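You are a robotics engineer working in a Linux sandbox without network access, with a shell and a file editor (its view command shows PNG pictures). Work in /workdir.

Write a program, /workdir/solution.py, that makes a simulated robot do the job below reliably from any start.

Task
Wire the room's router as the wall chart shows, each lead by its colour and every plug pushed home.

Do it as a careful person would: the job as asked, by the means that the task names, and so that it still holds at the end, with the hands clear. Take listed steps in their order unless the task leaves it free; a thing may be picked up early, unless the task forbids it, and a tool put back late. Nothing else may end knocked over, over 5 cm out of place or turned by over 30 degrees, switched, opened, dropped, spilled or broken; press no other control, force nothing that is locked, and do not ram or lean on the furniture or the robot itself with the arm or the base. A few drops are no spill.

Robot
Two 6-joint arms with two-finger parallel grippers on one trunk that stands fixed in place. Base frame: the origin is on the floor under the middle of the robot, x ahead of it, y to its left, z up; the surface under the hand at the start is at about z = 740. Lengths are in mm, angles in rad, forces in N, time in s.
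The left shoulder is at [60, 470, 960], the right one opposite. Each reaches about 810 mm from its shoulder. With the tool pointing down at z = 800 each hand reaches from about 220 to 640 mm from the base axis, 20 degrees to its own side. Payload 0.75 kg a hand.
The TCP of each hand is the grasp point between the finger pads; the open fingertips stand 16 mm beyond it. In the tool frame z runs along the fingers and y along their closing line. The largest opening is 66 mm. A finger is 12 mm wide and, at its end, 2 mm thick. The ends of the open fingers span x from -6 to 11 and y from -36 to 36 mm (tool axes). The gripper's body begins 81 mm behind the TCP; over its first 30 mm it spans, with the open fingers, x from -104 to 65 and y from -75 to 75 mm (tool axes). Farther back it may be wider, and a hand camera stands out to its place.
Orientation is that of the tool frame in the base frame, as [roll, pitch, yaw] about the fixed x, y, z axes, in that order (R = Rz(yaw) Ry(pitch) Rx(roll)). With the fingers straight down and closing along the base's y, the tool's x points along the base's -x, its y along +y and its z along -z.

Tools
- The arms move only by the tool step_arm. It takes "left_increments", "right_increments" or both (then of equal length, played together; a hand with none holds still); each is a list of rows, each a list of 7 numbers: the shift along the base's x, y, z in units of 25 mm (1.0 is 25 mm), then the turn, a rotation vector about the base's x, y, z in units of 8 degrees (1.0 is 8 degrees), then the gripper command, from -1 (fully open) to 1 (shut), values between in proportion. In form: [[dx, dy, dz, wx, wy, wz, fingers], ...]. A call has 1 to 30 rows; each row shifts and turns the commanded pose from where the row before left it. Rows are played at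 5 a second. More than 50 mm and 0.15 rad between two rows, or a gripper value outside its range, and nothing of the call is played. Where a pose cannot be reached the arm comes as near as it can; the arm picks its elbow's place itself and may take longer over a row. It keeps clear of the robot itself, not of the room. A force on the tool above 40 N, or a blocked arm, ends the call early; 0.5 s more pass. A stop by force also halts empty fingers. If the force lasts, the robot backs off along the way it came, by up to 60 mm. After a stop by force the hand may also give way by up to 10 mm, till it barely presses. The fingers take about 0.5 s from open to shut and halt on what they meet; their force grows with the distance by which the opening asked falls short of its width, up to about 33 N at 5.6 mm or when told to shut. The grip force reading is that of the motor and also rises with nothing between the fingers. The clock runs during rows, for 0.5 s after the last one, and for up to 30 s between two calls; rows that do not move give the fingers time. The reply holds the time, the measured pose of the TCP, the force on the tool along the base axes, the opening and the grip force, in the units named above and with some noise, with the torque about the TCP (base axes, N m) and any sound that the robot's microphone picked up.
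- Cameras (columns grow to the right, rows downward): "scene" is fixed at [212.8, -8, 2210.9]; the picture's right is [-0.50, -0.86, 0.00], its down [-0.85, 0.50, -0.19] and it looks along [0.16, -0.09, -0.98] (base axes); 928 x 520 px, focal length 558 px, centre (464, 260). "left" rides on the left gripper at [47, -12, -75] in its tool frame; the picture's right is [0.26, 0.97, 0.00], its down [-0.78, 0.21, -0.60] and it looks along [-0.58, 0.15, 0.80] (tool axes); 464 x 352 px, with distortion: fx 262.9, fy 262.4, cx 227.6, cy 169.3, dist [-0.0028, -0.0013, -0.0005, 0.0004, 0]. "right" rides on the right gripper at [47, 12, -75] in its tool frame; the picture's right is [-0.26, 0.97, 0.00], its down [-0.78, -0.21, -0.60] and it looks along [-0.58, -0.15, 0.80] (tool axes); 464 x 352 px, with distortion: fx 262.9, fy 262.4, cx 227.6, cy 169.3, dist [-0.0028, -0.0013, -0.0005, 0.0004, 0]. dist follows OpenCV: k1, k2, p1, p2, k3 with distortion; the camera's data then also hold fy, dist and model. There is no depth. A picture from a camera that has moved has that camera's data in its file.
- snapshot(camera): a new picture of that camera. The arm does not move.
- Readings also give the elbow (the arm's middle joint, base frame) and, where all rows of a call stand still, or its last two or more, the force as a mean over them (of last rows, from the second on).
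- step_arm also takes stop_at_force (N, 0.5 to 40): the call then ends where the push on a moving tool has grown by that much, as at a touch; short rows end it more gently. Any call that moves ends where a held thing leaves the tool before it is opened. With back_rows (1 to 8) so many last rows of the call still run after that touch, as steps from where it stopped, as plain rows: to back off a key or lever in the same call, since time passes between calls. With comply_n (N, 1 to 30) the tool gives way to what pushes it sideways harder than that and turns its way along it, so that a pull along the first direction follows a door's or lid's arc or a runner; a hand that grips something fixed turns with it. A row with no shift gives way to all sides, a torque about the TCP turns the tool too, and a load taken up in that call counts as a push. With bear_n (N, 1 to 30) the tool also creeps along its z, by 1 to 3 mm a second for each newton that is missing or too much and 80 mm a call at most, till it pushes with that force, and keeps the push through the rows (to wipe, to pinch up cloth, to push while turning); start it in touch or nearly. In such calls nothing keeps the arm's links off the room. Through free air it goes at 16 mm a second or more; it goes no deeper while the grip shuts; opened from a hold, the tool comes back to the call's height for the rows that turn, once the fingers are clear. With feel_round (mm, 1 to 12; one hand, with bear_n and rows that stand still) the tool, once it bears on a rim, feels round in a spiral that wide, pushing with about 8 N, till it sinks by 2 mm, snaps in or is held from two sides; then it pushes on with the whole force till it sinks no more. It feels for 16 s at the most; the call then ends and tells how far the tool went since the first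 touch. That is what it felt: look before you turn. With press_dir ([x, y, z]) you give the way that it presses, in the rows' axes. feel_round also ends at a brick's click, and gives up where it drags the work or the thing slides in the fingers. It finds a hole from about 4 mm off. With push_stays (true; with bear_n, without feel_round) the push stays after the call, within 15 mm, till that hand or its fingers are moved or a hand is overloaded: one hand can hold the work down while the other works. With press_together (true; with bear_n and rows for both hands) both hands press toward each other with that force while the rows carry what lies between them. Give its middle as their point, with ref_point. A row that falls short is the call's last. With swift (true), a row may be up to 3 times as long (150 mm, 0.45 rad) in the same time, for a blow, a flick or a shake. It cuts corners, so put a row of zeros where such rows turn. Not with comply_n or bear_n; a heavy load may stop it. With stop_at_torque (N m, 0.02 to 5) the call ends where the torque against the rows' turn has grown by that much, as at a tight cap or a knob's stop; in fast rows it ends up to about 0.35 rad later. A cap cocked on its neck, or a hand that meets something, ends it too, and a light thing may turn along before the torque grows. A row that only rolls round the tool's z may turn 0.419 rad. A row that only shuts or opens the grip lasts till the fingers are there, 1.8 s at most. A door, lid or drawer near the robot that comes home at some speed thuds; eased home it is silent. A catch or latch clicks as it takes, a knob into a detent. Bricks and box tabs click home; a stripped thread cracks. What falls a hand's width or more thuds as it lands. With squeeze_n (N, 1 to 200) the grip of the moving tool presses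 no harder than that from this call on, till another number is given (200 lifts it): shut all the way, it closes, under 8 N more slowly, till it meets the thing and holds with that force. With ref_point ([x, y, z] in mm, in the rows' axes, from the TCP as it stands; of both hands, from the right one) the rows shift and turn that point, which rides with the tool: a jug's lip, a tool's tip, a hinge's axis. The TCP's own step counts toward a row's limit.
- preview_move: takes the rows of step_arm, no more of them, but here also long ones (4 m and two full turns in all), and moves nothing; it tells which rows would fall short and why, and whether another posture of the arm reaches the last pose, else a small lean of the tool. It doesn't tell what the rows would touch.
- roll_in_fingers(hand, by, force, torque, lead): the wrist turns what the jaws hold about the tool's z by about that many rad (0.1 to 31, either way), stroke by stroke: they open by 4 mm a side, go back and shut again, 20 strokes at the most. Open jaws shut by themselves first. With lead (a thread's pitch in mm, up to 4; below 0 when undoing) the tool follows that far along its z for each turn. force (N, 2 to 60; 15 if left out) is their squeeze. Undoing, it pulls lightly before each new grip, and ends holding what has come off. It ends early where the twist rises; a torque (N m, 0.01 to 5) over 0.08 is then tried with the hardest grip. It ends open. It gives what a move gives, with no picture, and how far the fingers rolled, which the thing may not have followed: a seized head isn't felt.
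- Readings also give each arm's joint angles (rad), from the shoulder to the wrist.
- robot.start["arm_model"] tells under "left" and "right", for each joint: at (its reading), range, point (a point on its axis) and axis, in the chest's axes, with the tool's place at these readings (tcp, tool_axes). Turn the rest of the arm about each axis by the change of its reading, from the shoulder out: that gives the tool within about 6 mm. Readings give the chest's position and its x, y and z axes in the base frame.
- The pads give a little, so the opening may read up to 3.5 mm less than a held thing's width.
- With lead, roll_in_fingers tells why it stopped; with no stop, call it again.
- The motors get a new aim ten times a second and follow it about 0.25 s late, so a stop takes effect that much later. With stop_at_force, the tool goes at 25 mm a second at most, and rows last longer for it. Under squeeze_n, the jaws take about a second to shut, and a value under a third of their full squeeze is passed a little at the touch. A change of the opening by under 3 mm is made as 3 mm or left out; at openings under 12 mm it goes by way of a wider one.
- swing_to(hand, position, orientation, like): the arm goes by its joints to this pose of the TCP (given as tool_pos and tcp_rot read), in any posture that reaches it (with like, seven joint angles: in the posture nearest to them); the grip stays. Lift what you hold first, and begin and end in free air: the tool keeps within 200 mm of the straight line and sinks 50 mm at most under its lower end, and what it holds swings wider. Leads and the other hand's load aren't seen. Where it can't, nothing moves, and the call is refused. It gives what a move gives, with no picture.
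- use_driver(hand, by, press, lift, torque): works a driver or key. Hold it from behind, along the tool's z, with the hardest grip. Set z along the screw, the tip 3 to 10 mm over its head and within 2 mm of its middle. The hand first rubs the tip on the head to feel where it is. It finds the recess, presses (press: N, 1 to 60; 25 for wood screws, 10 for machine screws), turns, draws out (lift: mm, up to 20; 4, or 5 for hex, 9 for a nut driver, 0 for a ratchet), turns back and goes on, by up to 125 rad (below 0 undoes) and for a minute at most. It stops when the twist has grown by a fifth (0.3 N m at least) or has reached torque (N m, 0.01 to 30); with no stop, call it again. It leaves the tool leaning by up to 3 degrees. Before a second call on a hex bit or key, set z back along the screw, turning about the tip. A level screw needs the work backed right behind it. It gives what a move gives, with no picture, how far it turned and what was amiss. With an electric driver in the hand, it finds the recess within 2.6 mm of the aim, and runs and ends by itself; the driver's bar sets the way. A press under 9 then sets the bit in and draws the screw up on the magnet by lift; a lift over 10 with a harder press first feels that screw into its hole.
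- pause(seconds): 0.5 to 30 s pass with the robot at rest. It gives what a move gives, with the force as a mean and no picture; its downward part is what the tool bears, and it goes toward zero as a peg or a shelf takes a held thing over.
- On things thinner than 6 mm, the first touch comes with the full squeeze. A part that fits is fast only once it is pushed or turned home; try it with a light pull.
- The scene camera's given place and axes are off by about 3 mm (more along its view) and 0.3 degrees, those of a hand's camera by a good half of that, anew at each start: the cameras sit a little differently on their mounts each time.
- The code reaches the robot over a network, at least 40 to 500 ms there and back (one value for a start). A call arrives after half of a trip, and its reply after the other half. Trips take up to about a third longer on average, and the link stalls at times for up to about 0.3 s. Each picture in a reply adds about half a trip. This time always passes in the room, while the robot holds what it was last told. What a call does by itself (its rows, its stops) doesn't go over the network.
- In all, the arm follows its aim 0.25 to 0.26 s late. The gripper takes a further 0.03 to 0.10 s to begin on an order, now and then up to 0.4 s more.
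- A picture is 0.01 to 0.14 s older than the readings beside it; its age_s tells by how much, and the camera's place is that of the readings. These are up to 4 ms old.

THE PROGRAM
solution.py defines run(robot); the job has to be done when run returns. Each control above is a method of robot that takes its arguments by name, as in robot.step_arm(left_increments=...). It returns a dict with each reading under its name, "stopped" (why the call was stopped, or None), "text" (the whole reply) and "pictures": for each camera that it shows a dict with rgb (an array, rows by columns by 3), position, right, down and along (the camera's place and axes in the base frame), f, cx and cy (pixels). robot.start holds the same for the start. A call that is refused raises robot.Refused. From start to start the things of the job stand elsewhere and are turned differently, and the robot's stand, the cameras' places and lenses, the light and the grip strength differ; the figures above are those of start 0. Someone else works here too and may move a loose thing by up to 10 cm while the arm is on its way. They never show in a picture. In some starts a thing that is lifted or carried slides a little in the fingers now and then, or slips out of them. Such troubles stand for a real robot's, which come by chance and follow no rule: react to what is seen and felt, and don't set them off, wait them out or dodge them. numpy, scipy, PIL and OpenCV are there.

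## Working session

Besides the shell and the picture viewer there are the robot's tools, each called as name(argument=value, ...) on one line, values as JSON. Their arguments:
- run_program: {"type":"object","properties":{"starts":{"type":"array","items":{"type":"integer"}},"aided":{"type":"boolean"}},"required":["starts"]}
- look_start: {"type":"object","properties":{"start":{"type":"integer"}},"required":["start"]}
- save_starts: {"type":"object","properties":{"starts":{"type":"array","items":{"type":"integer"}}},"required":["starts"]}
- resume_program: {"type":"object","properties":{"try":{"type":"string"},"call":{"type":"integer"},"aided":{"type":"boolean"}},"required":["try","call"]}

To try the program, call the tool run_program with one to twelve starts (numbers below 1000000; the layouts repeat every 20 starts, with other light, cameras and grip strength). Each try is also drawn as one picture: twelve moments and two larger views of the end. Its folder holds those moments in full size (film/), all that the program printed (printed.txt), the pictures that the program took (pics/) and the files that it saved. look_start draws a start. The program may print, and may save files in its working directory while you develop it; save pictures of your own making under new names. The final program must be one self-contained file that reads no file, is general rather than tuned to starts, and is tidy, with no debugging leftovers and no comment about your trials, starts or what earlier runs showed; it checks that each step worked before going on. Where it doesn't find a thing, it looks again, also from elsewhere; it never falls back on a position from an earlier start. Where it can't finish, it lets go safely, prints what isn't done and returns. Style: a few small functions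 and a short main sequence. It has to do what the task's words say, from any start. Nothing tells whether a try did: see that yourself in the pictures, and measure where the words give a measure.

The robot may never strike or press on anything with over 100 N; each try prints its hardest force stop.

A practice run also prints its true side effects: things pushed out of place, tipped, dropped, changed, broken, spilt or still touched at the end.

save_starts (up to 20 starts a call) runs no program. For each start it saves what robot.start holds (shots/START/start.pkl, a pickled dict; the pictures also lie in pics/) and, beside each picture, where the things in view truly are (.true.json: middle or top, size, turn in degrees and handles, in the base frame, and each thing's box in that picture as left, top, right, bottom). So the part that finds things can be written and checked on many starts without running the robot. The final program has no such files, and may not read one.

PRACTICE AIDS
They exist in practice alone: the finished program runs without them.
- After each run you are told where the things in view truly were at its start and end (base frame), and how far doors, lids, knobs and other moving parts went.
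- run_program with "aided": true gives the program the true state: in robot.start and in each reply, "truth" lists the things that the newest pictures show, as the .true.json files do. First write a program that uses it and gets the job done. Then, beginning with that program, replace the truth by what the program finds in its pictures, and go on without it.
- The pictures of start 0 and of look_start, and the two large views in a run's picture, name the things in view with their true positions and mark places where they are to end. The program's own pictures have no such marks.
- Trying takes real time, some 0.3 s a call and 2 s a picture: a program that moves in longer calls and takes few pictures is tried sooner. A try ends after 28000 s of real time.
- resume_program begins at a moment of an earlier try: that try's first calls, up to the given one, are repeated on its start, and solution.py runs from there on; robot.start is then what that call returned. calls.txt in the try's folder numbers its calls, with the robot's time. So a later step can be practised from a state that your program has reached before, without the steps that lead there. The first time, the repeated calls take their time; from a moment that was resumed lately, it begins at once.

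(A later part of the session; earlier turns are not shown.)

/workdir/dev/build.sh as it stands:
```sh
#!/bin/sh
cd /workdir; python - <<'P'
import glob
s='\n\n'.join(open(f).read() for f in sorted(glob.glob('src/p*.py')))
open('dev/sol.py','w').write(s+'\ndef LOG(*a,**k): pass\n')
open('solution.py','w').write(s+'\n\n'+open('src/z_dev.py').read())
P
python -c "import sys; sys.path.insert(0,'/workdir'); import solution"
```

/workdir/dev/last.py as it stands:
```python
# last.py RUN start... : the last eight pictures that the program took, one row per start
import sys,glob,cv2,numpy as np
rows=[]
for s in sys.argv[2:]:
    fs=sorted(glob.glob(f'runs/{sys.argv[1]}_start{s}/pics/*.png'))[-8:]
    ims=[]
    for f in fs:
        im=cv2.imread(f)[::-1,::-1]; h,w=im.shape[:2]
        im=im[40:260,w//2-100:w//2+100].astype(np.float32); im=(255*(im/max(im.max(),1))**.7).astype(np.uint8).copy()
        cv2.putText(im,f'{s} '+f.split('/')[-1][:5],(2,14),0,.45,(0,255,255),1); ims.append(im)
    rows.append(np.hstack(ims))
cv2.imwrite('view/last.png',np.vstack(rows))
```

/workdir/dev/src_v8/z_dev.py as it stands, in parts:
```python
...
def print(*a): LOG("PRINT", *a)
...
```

View /workdir/view/last.png

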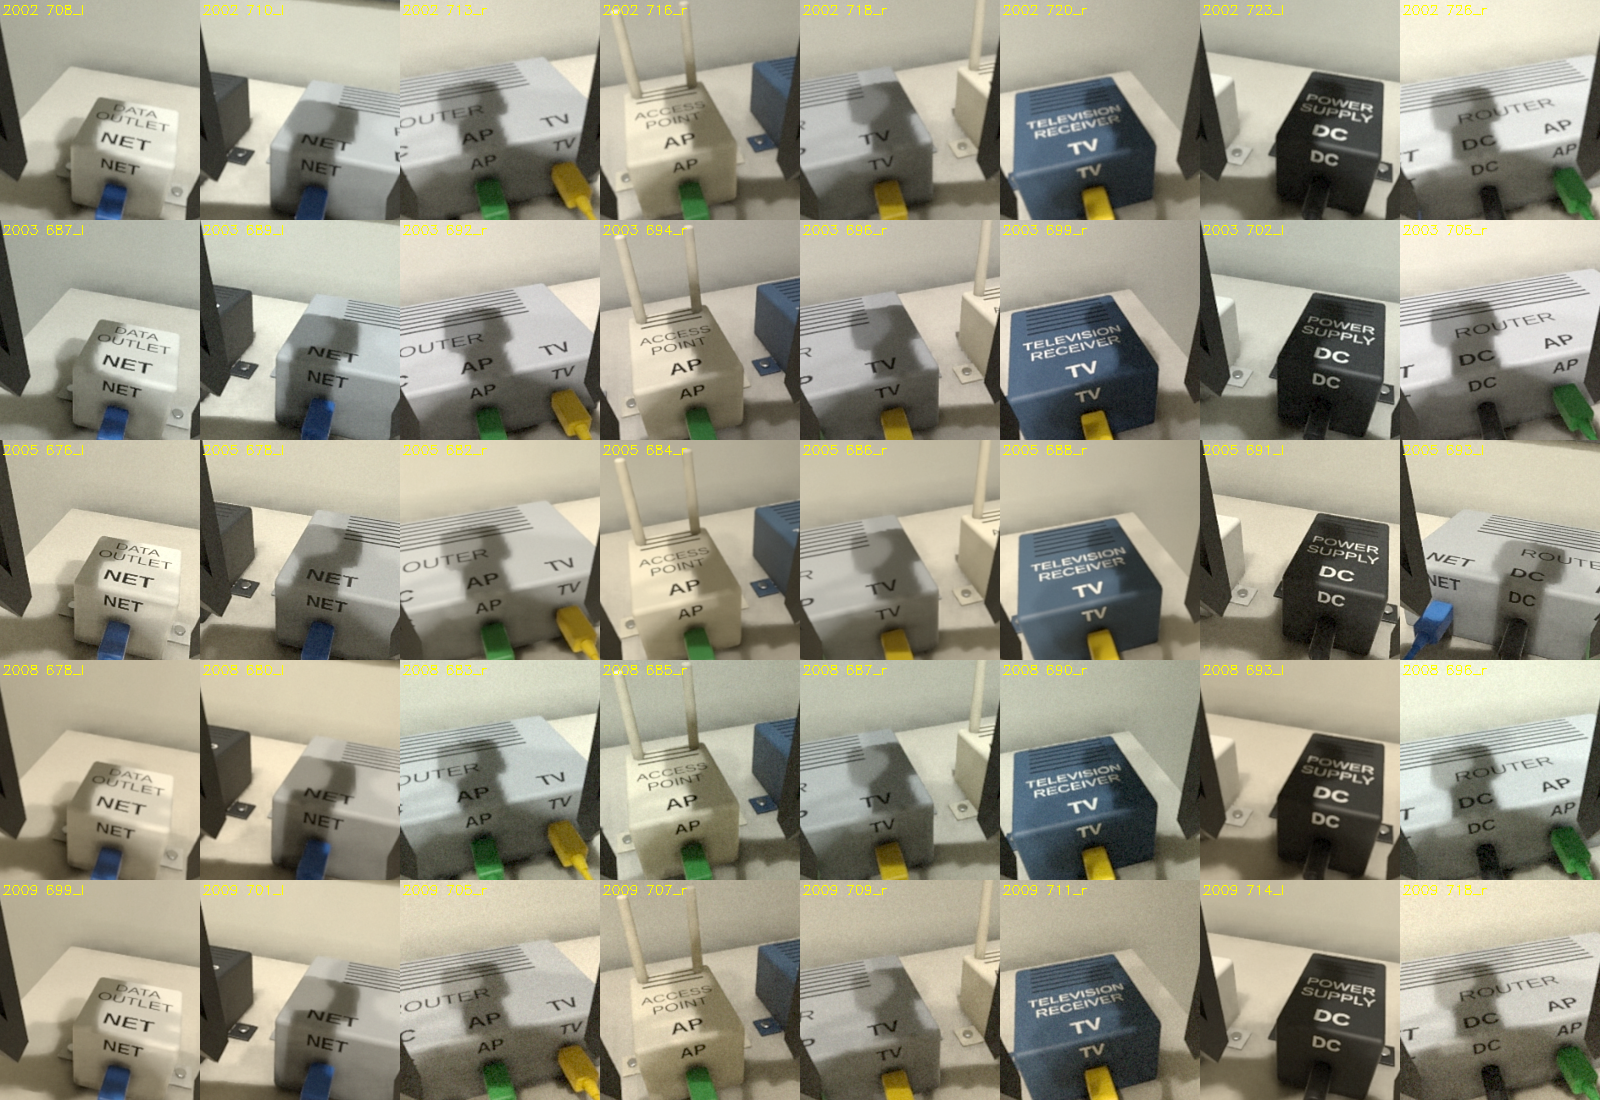

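run_program(starts=[2012,2013,2014,2015,2016,2017,2018,2019,2027,2034,2037,2038])

```text
start 2012: the program ran to its end; ended at 988 s after 596 calls; force stops 0; side effects: none; picture: runs/025_start2012/film.png
truly, at the start (base frame, mm): blue lead middle [338.0, -89.0, 743.0]; blue plug middle [448.0, -7.0, 747.0], turned -80.0 degrees; blue plug middle [470.0, -125.0, 747.0], turned -80.0 degrees; black lead middle [277.0, 176.0, 743.0]; black plug middle [410.0, 150.0, 747.0], turned -127.0 degrees; black plug middle [338.0, 55.0, 747.0], turned -127.0 degrees; green lead middle [297.0, 380.0, 743.0]; green plug middle [430.0, 414.0, 747.0], turned -101.0 degrees; green plug middle [406.0, 297.0, 747.0], turned -101.0 degrees; yellow lead middle [306.0, -315.0, 743.0]; yellow plug middle [400.0, -215.0, 747.0], turned -69.0 degrees; yellow plug middle [443.0, -327.0, 747.0], turned -69.0 degrees
truly, at the end (base frame, mm): blue lead middle [402.0, 249.0, 754.0]; blue plug middle [512.0, 380.0, 768.0], turned -90.0 degrees; blue plug middle [511.0, 119.0, 768.0], turned -90.0 degrees; black lead middle [393.0, 158.0, 752.0]; black plug middle [510.0, 250.0, 768.0], turned -90.0 degrees; black plug middle [510.0, 63.0, 768.0], turned -90.0 degrees; green lead middle [393.0, -85.0, 753.0]; green plug middle [512.0, 7.0, 768.0], turned -90.0 degrees; green plug middle [512.0, -180.0, 768.0], turned -90.0 degrees; yellow lead middle [405.0, -187.0, 752.0]; yellow plug middle [512.0, -49.0, 768.0], turned -90.0 degrees; yellow plug middle [512.0, -325.0, 768.0], turned -90.0 degrees

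start 2013: the program ran to its end; ended at 1087 s after 625 calls; force stops 0; side effects: none; picture: runs/025_start2013/film.png
truly, at the start (base frame, mm): blue lead middle [371.0, -211.0, 744.0]; blue plug middle [462.0, -102.0, 747.0], turned -62.0 degrees; blue plug middle [505.0, -215.0, 747.0], turned -66.0 degrees; black lead middle [323.0, 1.0, 743.0]; black plug middle [442.0, 66.0, 747.0], turned -88.0 degrees; black plug middle [447.0, -54.0, 747.0], turned -88.0 degrees; green lead middle [356.0, 289.0, 743.0]; green plug middle [483.0, 342.0, 747.0], turned -93.0 degrees; green plug middle [476.0, 222.0, 747.0], turned -93.0 degrees; yellow lead middle [292.0, -195.0, 743.0]; yellow plug middle [423.0, -204.0, 747.0], turned -123.0 degrees; yellow plug middle [377.0, -307.0, 747.0], turned -116.0 degrees
truly, at the end (base frame, mm): blue lead middle [402.0, 148.0, 754.0]; blue plug middle [512.0, 280.0, 768.0], turned -90.0 degrees; blue plug middle [512.0, 19.0, 768.0], turned -90.0 degrees; black lead middle [393.0, 58.0, 752.0]; black plug middle [510.0, 150.0, 768.0], turned -90.0 degrees; black plug middle [510.0, -37.0, 768.0], turned -90.0 degrees; green lead middle [392.0, -189.0, 753.0]; green plug middle [511.0, -93.0, 768.0], turned -90.0 degrees; green plug middle [511.0, -280.0, 768.0], turned -90.0 degrees; yellow lead middle [405.0, -287.0, 752.0]; yellow plug middle [511.0, -149.0, 768.0], turned -90.0 degrees; yellow plug middle [511.0, -425.0, 768.0], turned -90.0 degrees

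start 2014: the program ran to its end; ended at 1124 s after 638 calls; force stops 0; side effects: none; picture: runs/025_start2014/film.png
truly, at the start (base frame, mm): blue lead middle [347.0, -228.0, 743.0]; blue plug middle [437.0, -123.0, 747.0], turned -67.0 degrees; blue plug middle [484.0, -234.0, 747.0], turned -67.0 degrees; black lead middle [273.0, 56.0, 743.0]; black plug middle [404.0, 88.0, 747.0], turned -102.0 degrees; black plug middle [379.0, -29.0, 747.0], turned -102.0 degrees; green lead middle [346.0, 73.0, 744.0]; green plug middle [431.0, 180.0, 747.0], turned -65.0 degrees; green plug middle [484.0, 72.0, 747.0], turned -64.0 degrees; yellow lead middle [298.0, -405.0, 743.0]; yellow plug middle [399.0, -312.0, 747.0], turned -73.0 degrees; yellow plug middle [434.0, -426.0, 747.0], turned -73.0 degrees
truly, at the end (base frame, mm): blue lead middle [402.0, 148.0, 754.0]; blue plug middle [512.0, 280.0, 768.0], turned -90.0 degrees; blue plug middle [511.0, 19.0, 768.0], turned -90.0 degrees; black lead middle [393.0, 57.0, 752.0]; black plug middle [510.0, 150.0, 768.0], turned -90.0 degrees; black plug middle [510.0, -37.0, 768.0], turned -90.0 degrees; green lead middle [392.0, -186.0, 753.0]; green plug middle [511.0, -93.0, 768.0], turned -90.0 degrees; green plug middle [511.0, -280.0, 768.0], turned -90.0 degrees; yellow lead middle [405.0, -287.0, 752.0]; yellow plug middle [511.0, -149.0, 768.0], turned -90.0 degrees; yellow plug middle [511.0, -425.0, 768.0], turned -90.0 degrees

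start 2015: the program ran to its end; ended at 1051 s after 625 calls; force stops 0; side effects: none; picture: runs/025_start2015/film.png
truly, at the start (base frame, mm): blue lead middle [341.0, -183.0, 743.0]; blue plug middle [472.0, -141.0, 747.0], turned -98.0 degrees; blue plug middle [455.0, -260.0, 747.0], turned -98.0 degrees; black lead middle [301.0, 38.0, 743.0]; black plug middle [414.0, 113.0, 747.0], turned -83.0 degrees; black plug middle [430.0, -6.0, 747.0], turned -83.0 degrees; green lead middle [265.0, 272.0, 743.0]; green plug middle [393.0, 321.0, 747.0], turned -95.0 degrees; green plug middle [383.0, 201.0, 747.0], turned -95.0 degrees; yellow lead middle [290.0, -448.0, 743.0]; yellow plug middle [390.0, -353.0, 747.0], turned -72.0 degrees; yellow plug middle [426.0, -467.0, 747.0], turned -72.0 degrees
truly, at the end (base frame, mm): blue lead middle [402.0, 148.0, 754.0]; blue plug middle [512.0, 280.0, 768.0], turned -90.0 degrees; blue plug middle [512.0, 19.0, 768.0], turned -90.0 degrees; black lead middle [393.0, 57.0, 751.0]; black plug middle [510.0, 150.0, 768.0], turned -90.0 degrees; black plug middle [510.0, -37.0, 768.0], turned -90.0 degrees; green lead middle [393.0, -185.0, 752.0]; green plug middle [512.0, -93.0, 768.0], turned -90.0 degrees; green plug middle [512.0, -280.0, 768.0], turned -90.0 degrees; yellow lead middle [405.0, -287.0, 752.0]; yellow plug middle [511.0, -149.0, 768.0], turned -90.0 degrees; yellow plug middle [512.0, -425.0, 768.0], turned -90.0 degrees

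start 2016: the program ran to its end; ended at 1276 s after 727 calls; force stops 0; side effects: none; picture: runs/025_start2016/film.png
truly, at the start (base frame, mm): blue lead middle [304.0, -274.0, 743.0]; blue plug middle [388.0, -165.0, 747.0], turned -63.0 degrees; blue plug middle [442.0, -272.0, 747.0], turned -63.0 degrees; black lead middle [390.0, 6.0, 743.0]; black plug middle [524.0, -14.0, 747.0], turned -124.0 degrees; black plug middle [457.0, -114.0, 747.0], turned -126.0 degrees; green lead middle [309.0, -16.0, 744.0]; green plug middle [387.0, 99.0, 747.0], turned -58.0 degrees; green plug middle [442.0, -1.0, 747.0], turned -58.0 degrees; yellow lead middle [320.0, -454.0, 743.0]; yellow plug middle [447.0, -403.0, 747.0], turned -94.0 degrees; yellow plug middle [438.0, -523.0, 747.0], turned -94.0 degrees
truly, at the end (base frame, mm): blue lead middle [402.0, 49.0, 754.0]; blue plug middle [512.0, 180.0, 768.0], turned -90.0 degrees; blue plug middle [512.0, -81.0, 768.0], turned -90.0 degrees; black lead middle [393.0, -43.0, 752.0]; black plug middle [510.0, 50.0, 768.0], turned -90.0 degrees; black plug middle [510.0, -137.0, 768.0], turned -90.0 degrees; green lead middle [393.0, -285.0, 753.0]; green plug middle [512.0, -193.0, 768.0], turned -90.0 degrees; green plug middle [512.0, -380.0, 768.0], turned -90.0 degrees; yellow lead middle [405.0, -386.0, 752.0]; yellow plug middle [511.0, -249.0, 768.0], turned -90.0 degrees; yellow plug middle [511.0, -525.0, 768.0], turned -90.0 degrees

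start 2017: the program ran to its end; ended at 1338 s after 722 calls; force stops 0; side effects: none; picture: runs/025_start2017/film.png
truly, at the start (base frame, mm): blue lead middle [336.0, -28.0, 745.0]; blue plug middle [468.0, -42.0, 747.0], turned -120.0 degrees; blue plug middle [408.0, -146.0, 747.0], turned -120.0 degrees; black lead middle [285.0, 114.0, 743.0]; black plug middle [420.0, 127.0, 747.0], turned -110.0 degrees; black plug middle [378.0, 15.0, 747.0], turned -110.0 degrees; green lead middle [299.0, 380.0, 743.0]; green plug middle [435.0, 399.0, 747.0], turned -108.0 degrees; green plug middle [398.0, 285.0, 747.0], turned -108.0 degrees; yellow lead middle [350.0, -157.0, 743.0]; yellow plug middle [486.0, -176.0, 747.0], turned -124.0 degrees; yellow plug middle [420.0, -276.0, 747.0], turned -124.0 degrees
truly, at the end (base frame, mm): blue lead middle [403.0, 201.0, 756.0]; blue plug middle [512.0, 69.0, 768.0], turned -90.0 degrees; black lead middle [393.0, 108.0, 752.0]; black plug middle [510.0, 200.0, 768.0], turned -90.0 degrees; black plug middle [510.0, 13.0, 768.0], turned -90.0 degrees; green lead middle [392.0, -135.0, 752.0]; green plug middle [511.0, -43.0, 768.0], turned -90.0 degrees; green plug middle [511.0, -230.0, 768.0], turned -90.0 degrees; yellow lead middle [405.0, -237.0, 752.0]; yellow plug middle [511.0, -99.0, 768.0], turned -90.0 degrees; yellow plug middle [511.0, -375.0, 768.0], turned -90.0 degrees

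start 2018: the program ran to its end; ended at 1309 s after 695 calls; force stops 1, the hardest at 40 N; side effects: none; picture: runs/025_start2018/film.png
truly, at the start (base frame, mm): blue lead middle [278.0, -218.0, 744.0]; blue plug middle [399.0, -141.0, 747.0], turned -79.0 degrees; blue plug middle [401.0, -261.0, 747.0], turned -81.0 degrees; black lead middle [287.0, -14.0, 743.0]; black plug middle [398.0, 65.0, 747.0], turned -81.0 degrees; black plug middle [417.0, -54.0, 747.0], turned -81.0 degrees; green lead middle [302.0, 239.0, 743.0]; green plug middle [438.0, 258.0, 747.0], turned -108.0 degrees; green plug middle [401.0, 144.0, 747.0], turned -108.0 degrees; yellow lead middle [277.0, -348.0, 744.0]; yellow plug middle [402.0, -338.0, 747.0], turned -120.0 degrees; yellow plug middle [373.0, -465.0, 747.0], turned -117.0 degrees
truly, at the end (base frame, mm): blue lead middle [402.0, 148.0, 754.0]; blue plug middle [512.0, 280.0, 768.0], turned -90.0 degrees; blue plug middle [512.0, 19.0, 768.0], turned -90.0 degrees; black lead middle [393.0, 59.0, 752.0]; black plug middle [510.0, 150.0, 768.0], turned -90.0 degrees; black plug middle [510.0, -37.0, 768.0], turned -90.0 degrees; green lead middle [392.0, -189.0, 753.0]; green plug middle [511.0, -93.0, 768.0], turned -90.0 degrees; green plug middle [511.0, -280.0, 768.0], turned -90.0 degrees; yellow lead middle [404.0, -286.0, 752.0]; yellow plug middle [511.0, -149.0, 768.0], turned -90.0 degrees; yellow plug middle [510.0, -425.0, 768.0], turned -92.0 degrees

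start 2019: the program ran to its end; ended at 1091 s after 641 calls; force stops 0; side effects: none; picture: runs/025_start2019/film.png
truly, at the start (base frame, mm): blue lead middle [332.0, -289.0, 743.0]; blue plug middle [450.0, -218.0, 747.0], turned -85.0 degrees; blue plug middle [461.0, -337.0, 747.0], turned -85.0 degrees; black lead middle [344.0, -30.0, 743.0]; black plug middle [480.0, -18.0, 747.0], turned -111.0 degrees; black plug middle [436.0, -130.0, 747.0], turned -111.0 degrees; green lead middle [374.0, 284.0, 742.0]; green plug middle [509.0, 259.0, 747.0], turned -127.0 degrees; green plug middle [437.0, 162.0, 747.0], turned -127.0 degrees; yellow lead middle [333.0, -499.0, 743.0]; yellow plug middle [411.0, -386.0, 747.0], turned -60.0 degrees; yellow plug middle [470.0, -490.0, 747.0], turned -60.0 degrees
truly, at the end (base frame, mm): blue lead middle [402.0, 48.0, 755.0]; blue plug middle [512.0, 180.0, 768.0], turned -90.0 degrees; blue plug middle [511.0, -81.0, 768.0], turned -90.0 degrees; black lead middle [393.0, -41.0, 754.0]; black plug middle [510.0, 50.0, 768.0], turned -90.0 degrees; black plug middle [510.0, -137.0, 768.0], turned -90.0 degrees; green lead middle [392.0, -286.0, 753.0]; green plug middle [511.0, -193.0, 768.0], turned -90.0 degrees; green plug middle [511.0, -380.0, 768.0], turned -90.0 degrees; yellow lead middle [405.0, -387.0, 752.0]; yellow plug middle [511.0, -249.0, 768.0], turned -90.0 degrees; yellow plug middle [511.0, -525.0, 768.0], turned -90.0 degrees
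the fingers are 0.0 mm apart, so the green plug is not between them
the fingers are 0.0 mm apart, so the green plug is not between them
the fingers are 0.0 mm apart, so the green plug is not between them

start 2027: the program ran to its end; ended at 1740 s after 827 calls; force stops 0; side effects: none; picture: runs/025_start2027/film.png
truly, at the start (base frame, mm): blue lead middle [295.0, -170.0, 743.0]; blue plug middle [407.0, -92.0, 747.0], turned -81.0 degrees; blue plug middle [427.0, -210.0, 747.0], turned -81.0 degrees; black lead middle [311.0, 43.0, 744.0]; black plug middle [418.0, 119.0, 747.0], turned -84.0 degrees; black plug middle [444.0, 1.0, 747.0], turned -83.0 degrees; green lead middle [266.0, 157.0, 743.0]; green plug middle [403.0, 167.0, 747.0], turned -112.0 degrees; green plug middle [356.0, 52.0, 747.0], turned -111.0 degrees; yellow lead middle [359.0, -446.0, 743.0]; yellow plug middle [454.0, -347.0, 747.0], turned -70.0 degrees; yellow plug middle [496.0, -459.0, 747.0], turned -70.0 degrees
truly, at the end (base frame, mm): blue lead middle [402.0, 149.0, 754.0]; blue plug middle [512.0, 280.0, 768.0], turned -90.0 degrees; blue plug middle [512.0, 19.0, 768.0], turned -90.0 degrees; black lead middle [393.0, 58.0, 752.0]; black plug middle [510.0, 150.0, 768.0], turned -90.0 degrees; black plug middle [510.0, -37.0, 768.0], turned -90.0 degrees; green lead middle [392.0, -189.0, 752.0]; green plug middle [511.0, -93.0, 768.0], turned -90.0 degrees; green plug middle [511.0, -280.0, 768.0], turned -90.0 degrees; yellow lead middle [405.0, -286.0, 752.0]; yellow plug middle [512.0, -149.0, 768.0], turned -90.0 degrees; yellow plug middle [511.0, -425.0, 768.0], turned -90.0 degrees

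start 2034: the program ran to its end; ended at 1229 s after 639 calls; force stops 0; side effects: none; picture: runs/025_start2034/film.png
truly, at the start (base frame, mm): blue lead middle [347.0, -228.0, 743.0]; blue plug middle [437.0, -123.0, 747.0], turned -67.0 degrees; blue plug middle [484.0, -234.0, 747.0], turned -67.0 degrees; black lead middle [273.0, 56.0, 743.0]; black plug middle [404.0, 88.0, 747.0], turned -102.0 degrees; black plug middle [379.0, -29.0, 747.0], turned -102.0 degrees; green lead middle [346.0, 73.0, 744.0]; green plug middle [431.0, 180.0, 747.0], turned -65.0 degrees; green plug middle [484.0, 72.0, 747.0], turned -64.0 degrees; yellow lead middle [298.0, -405.0, 743.0]; yellow plug middle [399.0, -312.0, 747.0], turned -73.0 degrees; yellow plug middle [434.0, -426.0, 747.0], turned -73.0 degrees
truly, at the end (base frame, mm): blue lead middle [402.0, 149.0, 754.0]; blue plug middle [512.0, 280.0, 768.0], turned -90.0 degrees; blue plug middle [511.0, 19.0, 768.0], turned -90.0 degrees; black lead middle [393.0, 57.0, 752.0]; black plug middle [510.0, 150.0, 768.0], turned -90.0 degrees; black plug middle [510.0, -37.0, 768.0], turned -90.0 degrees; green lead middle [392.0, -185.0, 753.0]; green plug middle [511.0, -93.0, 768.0], turned -90.0 degrees; green plug middle [511.0, -280.0, 768.0], turned -90.0 degrees; yellow lead middle [405.0, -287.0, 752.0]; yellow plug middle [511.0, -149.0, 768.0], turned -90.0 degrees; yellow plug middle [511.0, -425.0, 768.0], turned -90.0 degrees

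start 2037: the program ran to its end; ended at 1312 s after 771 calls; force stops 0; side effects: none; picture: runs/025_start2037/film.png
truly, at the start (base frame, mm): blue lead middle [336.0, -28.0, 745.0]; blue plug middle [468.0, -42.0, 747.0], turned -120.0 degrees; blue plug middle [408.0, -146.0, 747.0], turned -120.0 degrees; black lead middle [285.0, 114.0, 743.0]; black plug middle [420.0, 127.0, 747.0], turned -110.0 degrees; black plug middle [378.0, 15.0, 747.0], turned -110.0 degrees; green lead middle [299.0, 380.0, 743.0]; green plug middle [435.0, 399.0, 747.0], turned -108.0 degrees; green plug middle [398.0, 285.0, 747.0], turned -108.0 degrees; yellow lead middle [350.0, -157.0, 743.0]; yellow plug middle [486.0, -176.0, 747.0], turned -124.0 degrees; yellow plug middle [420.0, -276.0, 747.0], turned -124.0 degrees
truly, at the end (base frame, mm): blue lead middle [403.0, 198.0, 754.0]; blue plug middle [511.0, 69.0, 768.0], turned -90.0 degrees; black lead middle [393.0, 108.0, 752.0]; black plug middle [510.0, 200.0, 768.0], turned -90.0 degrees; black plug middle [510.0, 13.0, 768.0], turned -91.0 degrees; green lead middle [392.0, -136.0, 753.0]; green plug middle [511.0, -43.0, 768.0], turned -90.0 degrees; green plug middle [511.0, -230.0, 768.0], turned -90.0 degrees; yellow lead middle [405.0, -238.0, 752.0]; yellow plug middle [511.0, -99.0, 768.0], turned -90.0 degrees; yellow plug middle [511.0, -375.0, 768.0], turned -90.0 degrees

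start 2038: the program ran to its end; ended at 1225 s after 707 calls; force stops 0; side effects: none; picture: runs/025_start2038/film.png
truly, at the start (base frame, mm): blue lead middle [278.0, -218.0, 744.0]; blue plug middle [399.0, -141.0, 747.0], turned -79.0 degrees; blue plug middle [401.0, -261.0, 747.0], turned -81.0 degrees; black lead middle [287.0, -14.0, 743.0]; black plug middle [398.0, 65.0, 747.0], turned -81.0 degrees; black plug middle [417.0, -54.0, 747.0], turned -81.0 degrees; green lead middle [302.0, 239.0, 743.0]; green plug middle [438.0, 258.0, 747.0], turned -108.0 degrees; green plug middle [401.0, 144.0, 747.0], turned -108.0 degrees; yellow lead middle [277.0, -348.0, 744.0]; yellow plug middle [402.0, -338.0, 747.0], turned -120.0 degrees; yellow plug middle [373.0, -465.0, 747.0], turned -117.0 degrees
truly, at the end (base frame, mm): blue lead middle [402.0, 148.0, 754.0]; blue plug middle [512.0, 280.0, 768.0], turned -90.0 degrees; blue plug middle [511.0, 19.0, 768.0], turned -90.0 degrees; black lead middle [393.0, 58.0, 752.0]; black plug middle [510.0, 150.0, 768.0], turned -90.0 degrees; green lead middle [392.0, -188.0, 752.0]; green plug middle [511.0, -93.0, 768.0], turned -90.0 degrees; green plug middle [511.0, -280.0, 768.0], turned -90.0 degrees; yellow lead middle [404.0, -286.0, 752.0]; yellow plug middle [511.0, -149.0, 768.0], turned -90.0 degrees; yellow plug middle [511.0, -425.0, 768.0], turned -92.0 degrees
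```

```bash
cd /workdir && cp solution.py dev/final_v1.py; sed -i 's/im\[40:260,/im[110:330,/' dev/last.py; python dev/last.py 025 2017 2037 2038 2018; head -5 runs/025_start2018/calls.txt | cut -c1-200; grep -n -i 'stop\|force' runs/025_start2018/calls.txt | cut -c1-220 | head
```

```text
1 2.9 s step_arm
2 5.2 s step_arm
3 5.5 s snapshot
4 7.8 s step_arm
5 8.0 s snapshot
```

View /workdir/view/last.png

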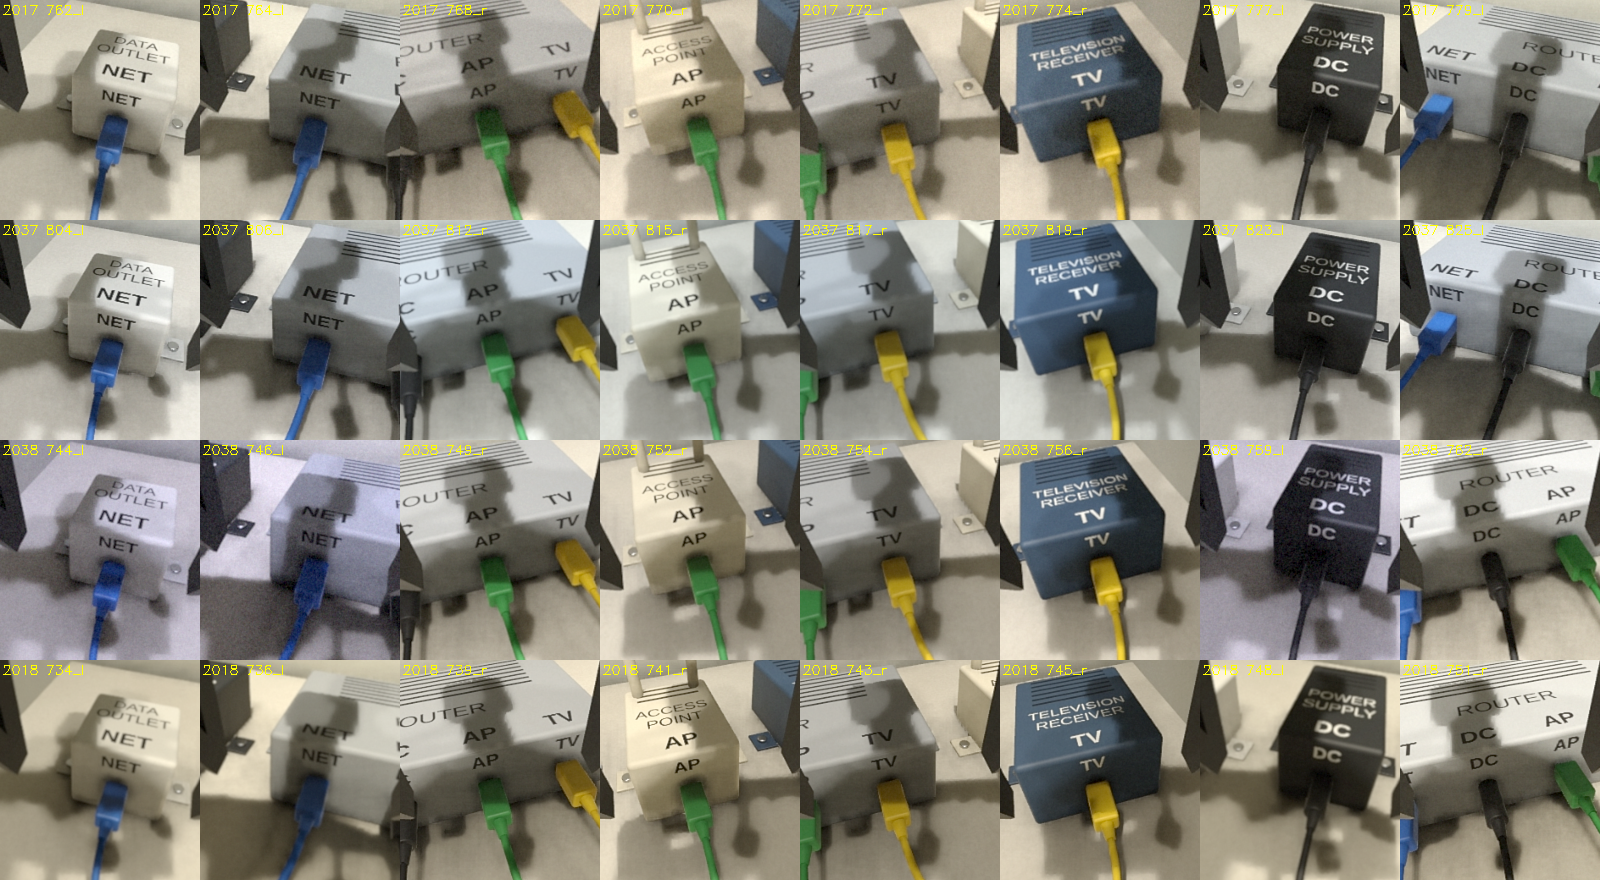

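```bash
cd /workdir && sh dev/build.sh
```

```text
(no output)
```

run_program(starts=[2018,2038,2019,2027], aided=true)

```text
start 2018: the program ran to its end; ended at 1260 s after 674 calls; force stops 0; side effects: none; picture: runs/026_start2018/film.png
truly, at the start (base frame, mm): blue lead middle [278.0, -218.0, 744.0]; blue plug middle [399.0, -141.0, 747.0], turned -79.0 degrees; blue plug middle [401.0, -261.0, 747.0], turned -81.0 degrees; black lead middle [287.0, -14.0, 743.0]; black plug middle [398.0, 65.0, 747.0], turned -81.0 degrees; black plug middle [417.0, -54.0, 747.0], turned -81.0 degrees; green lead middle [302.0, 239.0, 743.0]; green plug middle [438.0, 258.0, 747.0], turned -108.0 degrees; green plug middle [401.0, 144.0, 747.0], turned -108.0 degrees; yellow lead middle [277.0, -348.0, 744.0]; yellow plug middle [402.0, -338.0, 747.0], turned -120.0 degrees; yellow plug middle [373.0, -465.0, 747.0], turned -117.0 degrees
truly, at the end (base frame, mm): blue lead middle [402.0, 148.0, 754.0]; blue plug middle [512.0, 280.0, 768.0], turned -90.0 degrees; blue plug middle [512.0, 19.0, 768.0], turned -90.0 degrees; black lead middle [393.0, 59.0, 752.0]; black plug middle [510.0, 150.0, 768.0], turned -90.0 degrees; black plug middle [510.0, -37.0, 768.0], turned -90.0 degrees; green lead middle [392.0, -188.0, 752.0]; green plug middle [511.0, -93.0, 768.0], turned -90.0 degrees; green plug middle [511.0, -280.0, 768.0], turned -90.0 degrees; yellow lead middle [405.0, -287.0, 752.0]; yellow plug middle [511.0, -149.0, 768.0], turned -90.0 degrees; yellow plug middle [511.0, -425.0, 768.0], turned -91.0 degrees
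snaps 8 pokes 8 plans 16 prints 0 exc 0 calls 674

start 2038: the program ran to its end; ended at 1217 s after 714 calls; force stops 1, the hardest at 40 N; side effects: none; picture: runs/026_start2038/film.png
truly, at the start (base frame, mm): blue lead middle [278.0, -218.0, 744.0]; blue plug middle [399.0, -141.0, 747.0], turned -79.0 degrees; blue plug middle [401.0, -261.0, 747.0], turned -81.0 degrees; black lead middle [287.0, -14.0, 743.0]; black plug middle [398.0, 65.0, 747.0], turned -81.0 degrees; black plug middle [417.0, -54.0, 747.0], turned -81.0 degrees; green lead middle [302.0, 239.0, 743.0]; green plug middle [438.0, 258.0, 747.0], turned -108.0 degrees; green plug middle [401.0, 144.0, 747.0], turned -108.0 degrees; yellow lead middle [277.0, -348.0, 744.0]; yellow plug middle [402.0, -338.0, 747.0], turned -120.0 degrees; yellow plug middle [373.0, -465.0, 747.0], turned -117.0 degrees
truly, at the end (base frame, mm): blue lead middle [402.0, 148.0, 754.0]; blue plug middle [512.0, 280.0, 768.0], turned -90.0 degrees; blue plug middle [512.0, 19.0, 768.0], turned -90.0 degrees; black lead middle [392.0, 58.0, 752.0]; black plug middle [510.0, 150.0, 768.0], turned -89.0 degrees; green lead middle [392.0, -189.0, 752.0]; green plug middle [511.0, -93.0, 768.0], turned -90.0 degrees; green plug middle [511.0, -280.0, 768.0], turned -90.0 degrees; yellow lead middle [404.0, -287.0, 752.0]; yellow plug middle [511.0, -149.0, 768.0], turned -90.0 degrees; yellow plug middle [510.0, -425.0, 768.0], turned -91.0 degrees
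snaps 8 pokes 11 plans 16 prints 0 exc 0 calls 714

start 2019: the program ran to its end; ended at 972 s after 571 calls; force stops 0; side effects: none; picture: runs/026_start2019/film.png
truly, at the start (base frame, mm): blue lead middle [332.0, -289.0, 743.0]; blue plug middle [450.0, -218.0, 747.0], turned -85.0 degrees; blue plug middle [461.0, -337.0, 747.0], turned -85.0 degrees; black lead middle [344.0, -30.0, 743.0]; black plug middle [480.0, -18.0, 747.0], turned -111.0 degrees; black plug middle [436.0, -130.0, 747.0], turned -111.0 degrees; green lead middle [374.0, 284.0, 742.0]; green plug middle [509.0, 259.0, 747.0], turned -127.0 degrees; green plug middle [437.0, 162.0, 747.0], turned -127.0 degrees; yellow lead middle [333.0, -499.0, 743.0]; yellow plug middle [411.0, -386.0, 747.0], turned -60.0 degrees; yellow plug middle [470.0, -490.0, 747.0], turned -60.0 degrees
truly, at the end (base frame, mm): blue lead middle [402.0, 48.0, 755.0]; blue plug middle [512.0, 180.0, 768.0], turned -90.0 degrees; blue plug middle [511.0, -81.0, 768.0], turned -90.0 degrees; black lead middle [393.0, -42.0, 752.0]; black plug middle [510.0, 50.0, 768.0], turned -90.0 degrees; black plug middle [510.0, -137.0, 768.0], turned -90.0 degrees; green lead middle [392.0, -286.0, 752.0]; green plug middle [511.0, -193.0, 768.0], turned -90.0 degrees; green plug middle [511.0, -380.0, 768.0], turned -90.0 degrees; yellow lead middle [405.0, -386.0, 752.0]; yellow plug middle [511.0, -249.0, 768.0], turned -90.0 degrees; yellow plug middle [511.0, -525.0, 768.0], turned -90.0 degrees
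snaps 8 pokes 8 plans 12 prints 0 exc 0 calls 571

start 2027: the program ran to its end; ended at 1528 s after 718 calls; force stops 0; side effects: none; picture: runs/026_start2027/film.png
truly, at the start (base frame, mm): blue lead middle [295.0, -170.0, 743.0]; blue plug middle [407.0, -92.0, 747.0], turned -81.0 degrees; blue plug middle [427.0, -210.0, 747.0], turned -81.0 degrees; black lead middle [311.0, 43.0, 744.0]; black plug middle [418.0, 119.0, 747.0], turned -84.0 degrees; black plug middle [444.0, 1.0, 747.0], turned -83.0 degrees; green lead middle [266.0, 157.0, 743.0]; green plug middle [403.0, 167.0, 747.0], turned -112.0 degrees; green plug middle [356.0, 52.0, 747.0], turned -111.0 degrees; yellow lead middle [359.0, -446.0, 743.0]; yellow plug middle [454.0, -347.0, 747.0], turned -70.0 degrees; yellow plug middle [496.0, -459.0, 747.0], turned -70.0 degrees
truly, at the end (base frame, mm): blue lead middle [402.0, 148.0, 754.0]; blue plug middle [512.0, 280.0, 768.0], turned -90.0 degrees; blue plug middle [511.0, 19.0, 768.0], turned -90.0 degrees; black lead middle [393.0, 60.0, 752.0]; black plug middle [510.0, 150.0, 768.0], turned -90.0 degrees; black plug middle [510.0, -37.0, 768.0], turned -90.0 degrees; green lead middle [393.0, -189.0, 753.0]; green plug middle [512.0, -93.0, 768.0], turned -90.0 degrees; green plug middle [512.0, -280.0, 768.0], turned -90.0 degrees; yellow lead middle [405.0, -286.0, 752.0]; yellow plug middle [512.0, -149.0, 768.0], turned -90.0 degrees; yellow plug middle [512.0, -425.0, 768.0], turned -90.0 degrees
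snaps 8 pokes 8 plans 17 prints 0 exc 0 calls 718
```

```bash
cd /workdir && cp dev/final_v1.py solution.py; grep -n -A48 "word='TV', y=-360" runs/026_start2038/log.txt | grep -v 'glide\|   down' | cut -c1-190 | head -50; grep -B1 "word='TV', y=-360" runs/026_start2038/log.txt runs/026_start2018/log.txt| cut -c1-150; grep 'PLAN yellow' runs/026_start20[13]8/log.txt | cut -c1-150; echo; grep 'PLAN green\|watch' runs/026_start2019/log.txt | grep -A1 green | cut -c1-140
```

```text
200:[385 662]    ->  Socket(device='TV receiver', word='TV', y=-360) [ -65. -360.    7.] -22
205-[396 680] held [-4.3 -0.4  0. ] 0.77
206-[399 683] label [ 0.   0.5 -0.4]
211-[404 689] poke (0, -0.3) [ 1.7 -0.4 -0.2]
212-[405 692]    push 14 [ 6.5 -1.1 -0.2] [-1.1  0.3  2. ]
213-[406 695]    push 21 [11.4 -0.9 -0.1] [-0.5  1.3  4.1]
214-[407 698]    push 24 [11.1 -1.  -0.4] [-14.8  -2.2   9.9]
215-[408 701]    push 27 [11.1 -0.9 -0.4] [-8.4  0.5 11.6]
216-[408 701] pushed 27 [11.1 -0.9 -0.4] [-8.4  0.5 11.6] []
221-[419 718] held [-3.7 -0.5  0. ] 0.75
222-[422 721] label [ 0.   0.3 -0.2]
227-[427 727] poke (0, -0.3) [ 0.4  0.8 -1.8]
228-[428 730]    push 14 [ 0.6  0.8 -1.9] [-5.7 -0.2  2.9]
229-[428 730] pushed 14 [ 0.6  0.8 -1.9] [-5.7 -0.2  2.9] []
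230-[432 734] held [-0.6 -0.   0. ] 0.81
231-[435 737] label [ 0.  -0.  -0.4]
236-[440 744] poke (0, -1) [ 1.3 -0.1 -0.6]
237-[441 746]    push 14 [ 7.1 -0.9  0.5] [-2.8  0.3  1.7]
238-[442 749] TEXT ['heard: snap']
239-[442 749]    push 21 [12.2 -0.6 -0. ] [-2.7  0.1  6.2]
240-[443 751] TEXT ['stopped in row 6 (right hand): the force on the tool passed its limit at 40 N (the readings are from after the stop); the commanded pose is now the measured one']
241-[443 751]    push 25 [11.8 -0.7 -0.2] [-5.  -0.5  7.1]
242-[443 751] pushed 21 [11.8 -0.7 -0.2] [-5.  -0.5  7.1] ['heard: snap']
243-[449 759] seat TV receiver TV 15 [-1.8 -0.4  0. ] 3 0.6
244-[449 759] seen yellow 0 []
245-[453 764] seen yellow 2 [(([ -88., -136.]), 34, 0.89)]
246-[453 764] PLAN yellow right [ -87.7 -135.6] 34 -3 15 [-2.3  0.  13.8]
247-[455 768] watch [0.5 1.2 0. ] 1.5 0.81 0.89
runs/026_start2038/log.txt-[385 662] took 14.9 [-4.1  0.   9.9]
runs/026_start2038/log.txt:[385 662]    ->  Socket(device='TV receiver', word='TV', y=-360) [ -65. -360.    7.] -22
--
runs/026_start2018/log.txt-[390 731] took 14.9 [-0.4 -0.  11.9]
runs/026_start2018/log.txt:[390 731]    ->  Socket(device='TV receiver', word='TV', y=-360) [ -65. -360.    7.] -22
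runs/026_start2018/log.txt:[57 112] PLAN yellow right [-123.7 -272. ] -30 -3 15 [-2.3  0.  13.8]
runs/026_start2018/log.txt:[383 716] PLAN yellow right [-151.8 -398.6] -36 -3 5 [-1.9  0.  12.3]
runs/026_start2018/log.txt:[424 790] PLAN yellow right [ -88.1 -133.4] 30 -3 15 [-2.3  0.  13.8]
runs/026_start2038/log.txt:[56 102] PLAN yellow right [-124.3 -271.6] -28 -3 15 [-2.3  0.  13.8]
runs/026_start2038/log.txt:[378 648] PLAN yellow right [-152.2 -398.4] -34 -3 5 [-1.9  0.  12.3]
runs/026_start2038/log.txt:[453 764] PLAN yellow right [ -87.7 -135.6] 34 -3 15 [-2.3  0.  13.8]

[344 588] PLAN green left [-88.9 328. ] -36 -3 20 [-2.4  0.  14.6]
[346 591] watch [0.1 0.  0. ] -1.5 0.89 0.88
[373 637] PLAN green left [-17.9 411.6] 30 -3 20 [-2.4  0.  14.6]
[375 640] watch [-0.2  0.1  0. ] 0.0 0.88 0.88
[401 683] PLAN green right [-94.7 118.6] -8 -3 20 [-2.4  0.  14.6]
[403 688] watch [-0.   0.4  0. ] 1.5 0.86 0.91
[427 728] PLAN green right [-98.3 155.6] 26 -3 20 [-1.2  0.  17.9]
[429 735] watch [-0.6  0.6  0. ] 1.5 0.82 0.77
[469 799] PLAN green right [ -93.1 -170.3] -24 -3 15 [-2.3  0.  13.8]
[472 803] watch [-0.2 -0.2  0. ] 1.5 0.89 0.91
```

```bash
cd /workdir && python - <<'E'
import glob,re,numpy as np
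rows=[]
for f in sorted(glob.glob('runs/02[0-36]_start*/log.txt')):
    tilt=None; held=0; col=None
    for l in open(f):
        m=re.search(r'PLAN (\w+) .*\] (-?[\d.]+) (-?\d+) (-?\d+) \[',l)
        if m: col=m.group(1); tilt=int(m.group(4)); held=0; first=True; continue
        m=re.search(r'held \[ *(-?[\d.]+)',l)
        if m:
            v=float(m.group(1))
            if first: rows.append(('h',tilt,v,col))
            held=v if first else held+v; first=False
        m=re.search(r'pushed (\d+) \[ *(-?[\d.]+)',l)
        if m and tilt is not None and 8<float(m.group(2))<16 and col!='black':
            t=np.radians(tilt); d=float(m.group(2)); pad=d-28-2-held
            rows.append(('p',tilt,held,d,'snap' in l,(-pad+39*np.sin(t))/np.cos(t),f[5:19]))
            if 'snap' not in l and d>5: first=True
H=[r for r in rows if r[0]=='h']
for t in sorted({r[1] for r in H}):
    v=[r[2] for r in H if r[1]==t]; print('tilt',t,len(v),'held x mean',np.mean(v).round(1),'sd',np.std(v).round(1),'min',min(v),'max',max(v))
P=sorted([r for r in rows if r[0]=='p'],key=lambda r:r[5])
print('tilt held depth snap  room for the finger at the top edge')
for r in P[:22]: print(r[1],round(r[2],1),r[3],r[4],round(r[5],1),r[6])
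E
cat runs/025_start2019/printed.txt; ls runs/025_start2019/pics/*.png | sed 's/.*\///;s/.png//' | tr '\n' ' ' | cut -c700-1900; ls runs/025_start2019/film
```

```text
tilt 0 3 held x mean -2.1 sd 0.5 min -2.6 max -1.4
tilt 5 8 held x mean -1.8 sd 1.6 min -4.3 max 0.3
tilt 10 28 held x mean -0.9 sd 1.7 min -4.4 max 3.3
tilt 15 68 held x mean -0.9 sd 1.7 min -4.8 max 3.4
tilt 20 287 held x mean -0.8 sd 2.2 min -7.3 max 5.9
tilt 25 15 held x mean -0.5 sd 1.7 min -3.4 max 2.8
tilt 30 1 held x mean -3.6 sd 0.0 min -3.6 max -3.6
tilt 40 3 held x mean 0.4 sd 1.4 min -0.7 max 2.4
tilt held depth snap  room for the finger at the top edge
0 -2.2 11.5 False 16.3 021_start1000/
5 -2.2 14.5 True 16.8 026_start2018/
0 -2.6 10.5 False 16.9 021_start1000/
0 -1.4 11.5 False 17.1 021_start1000/
5 -4.3 11.8 True 17.4 026_start2038/
5 -4.3 11.1 False 18.1 026_start2038/
5 -1.4 13.8 True 18.3 023_start1018/
5 -2.4 12.7 True 18.4 021_start1008/
10 -4.4 13.7 True 19.0 020_start34/lo
5 -0.5 14.0 True 19.0 020_start28/lo
10 -3.5 13.7 True 19.9 023_start1000/
5 -0.0 13.5 True 20.0 022_start1058/
10 -3.0 14.1 True 20.0 023_start1020/
5 0.3 13.2 True 20.6 022_start1018/
10 -3.1 13.4 True 20.6 021_start1008/
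10 -3.1 13.0 True 21.0 020_start39/lo
10 -1.8 14.1 True 21.2 022_start1014/
10 -1.9 13.7 True 21.5 022_start1015/
10 -1.6 14.0 True 21.5 023_start1003/
10 -1.8 13.7 True 21.6 020_start23/lo
10 -2.1 13.4 True 21.6 022_start1020/
10 -1.1 14.0 True 22.0 023_start1019/
the fingers are 0.0 mm apart, so the green plug is not between them
the fingers are 0.0 mm apart, so the green plug is not between them
the fingers are 0.0 mm apart, so the green plug is not between them
right 310_right 313_right 329_right 331_right 333_right 336_right 353_right 356_right 371_right 374_left 376_left 380_right 382_right 385_left 387_left 405_left 407_left 409_left 412_right 414_right 418_left 435_right 438_right 440_right 442_right 444_right 446_right 457_right 459_right 461_right 464_right 466_right 468_right 479_right 482_left 486_right 488_right 490_right 492_right 504_right 507_left 511_right 513_right 515_right 517_right 534_right 537_right 539_right 542_left 546_right 564_right 567_right 582_right 584_right 586_right 588_right 592_right 608_right 611_right 626_right 629_left 631_left 633_left 635_left 637_left 655_left 659_left 673_left 675_left 678_right 680_right 682_right 684_right 686_right 689_left 693_right 
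00_0s.png
01_37s.png
02_76s.png
03_128s.png
04_204s.png
05_284s.png
06_357s.png
07_492s.png
08_675s.png
09_877s.png
10_974s.png
11_1091s.png
```

```bash
cd /workdir && python - <<'E'
import glob,cv2,numpy as np
ims=[]
for n in (414,418,435,438,440,442,446,457,459,461,468,479,482,486,488,492,504,507,513,517):
    f=glob.glob(f'runs/025_start2019/pics/{n}_*.png')[0]
    im=cv2.imread(f)[::-1,::-1].copy(); cv2.putText(im,f.split('/')[-1][:5],(4,22),0,.7,(0,255,255),2); ims.append(cv2.resize(im,None,fx=.8,fy=.8,interpolation=cv2.INTER_AREA))
cv2.imwrite('view/s.png',np.vstack([np.hstack(ims[i:i+5]) for i in range(0,20,5)]))
E
```

```text
(no output)
```

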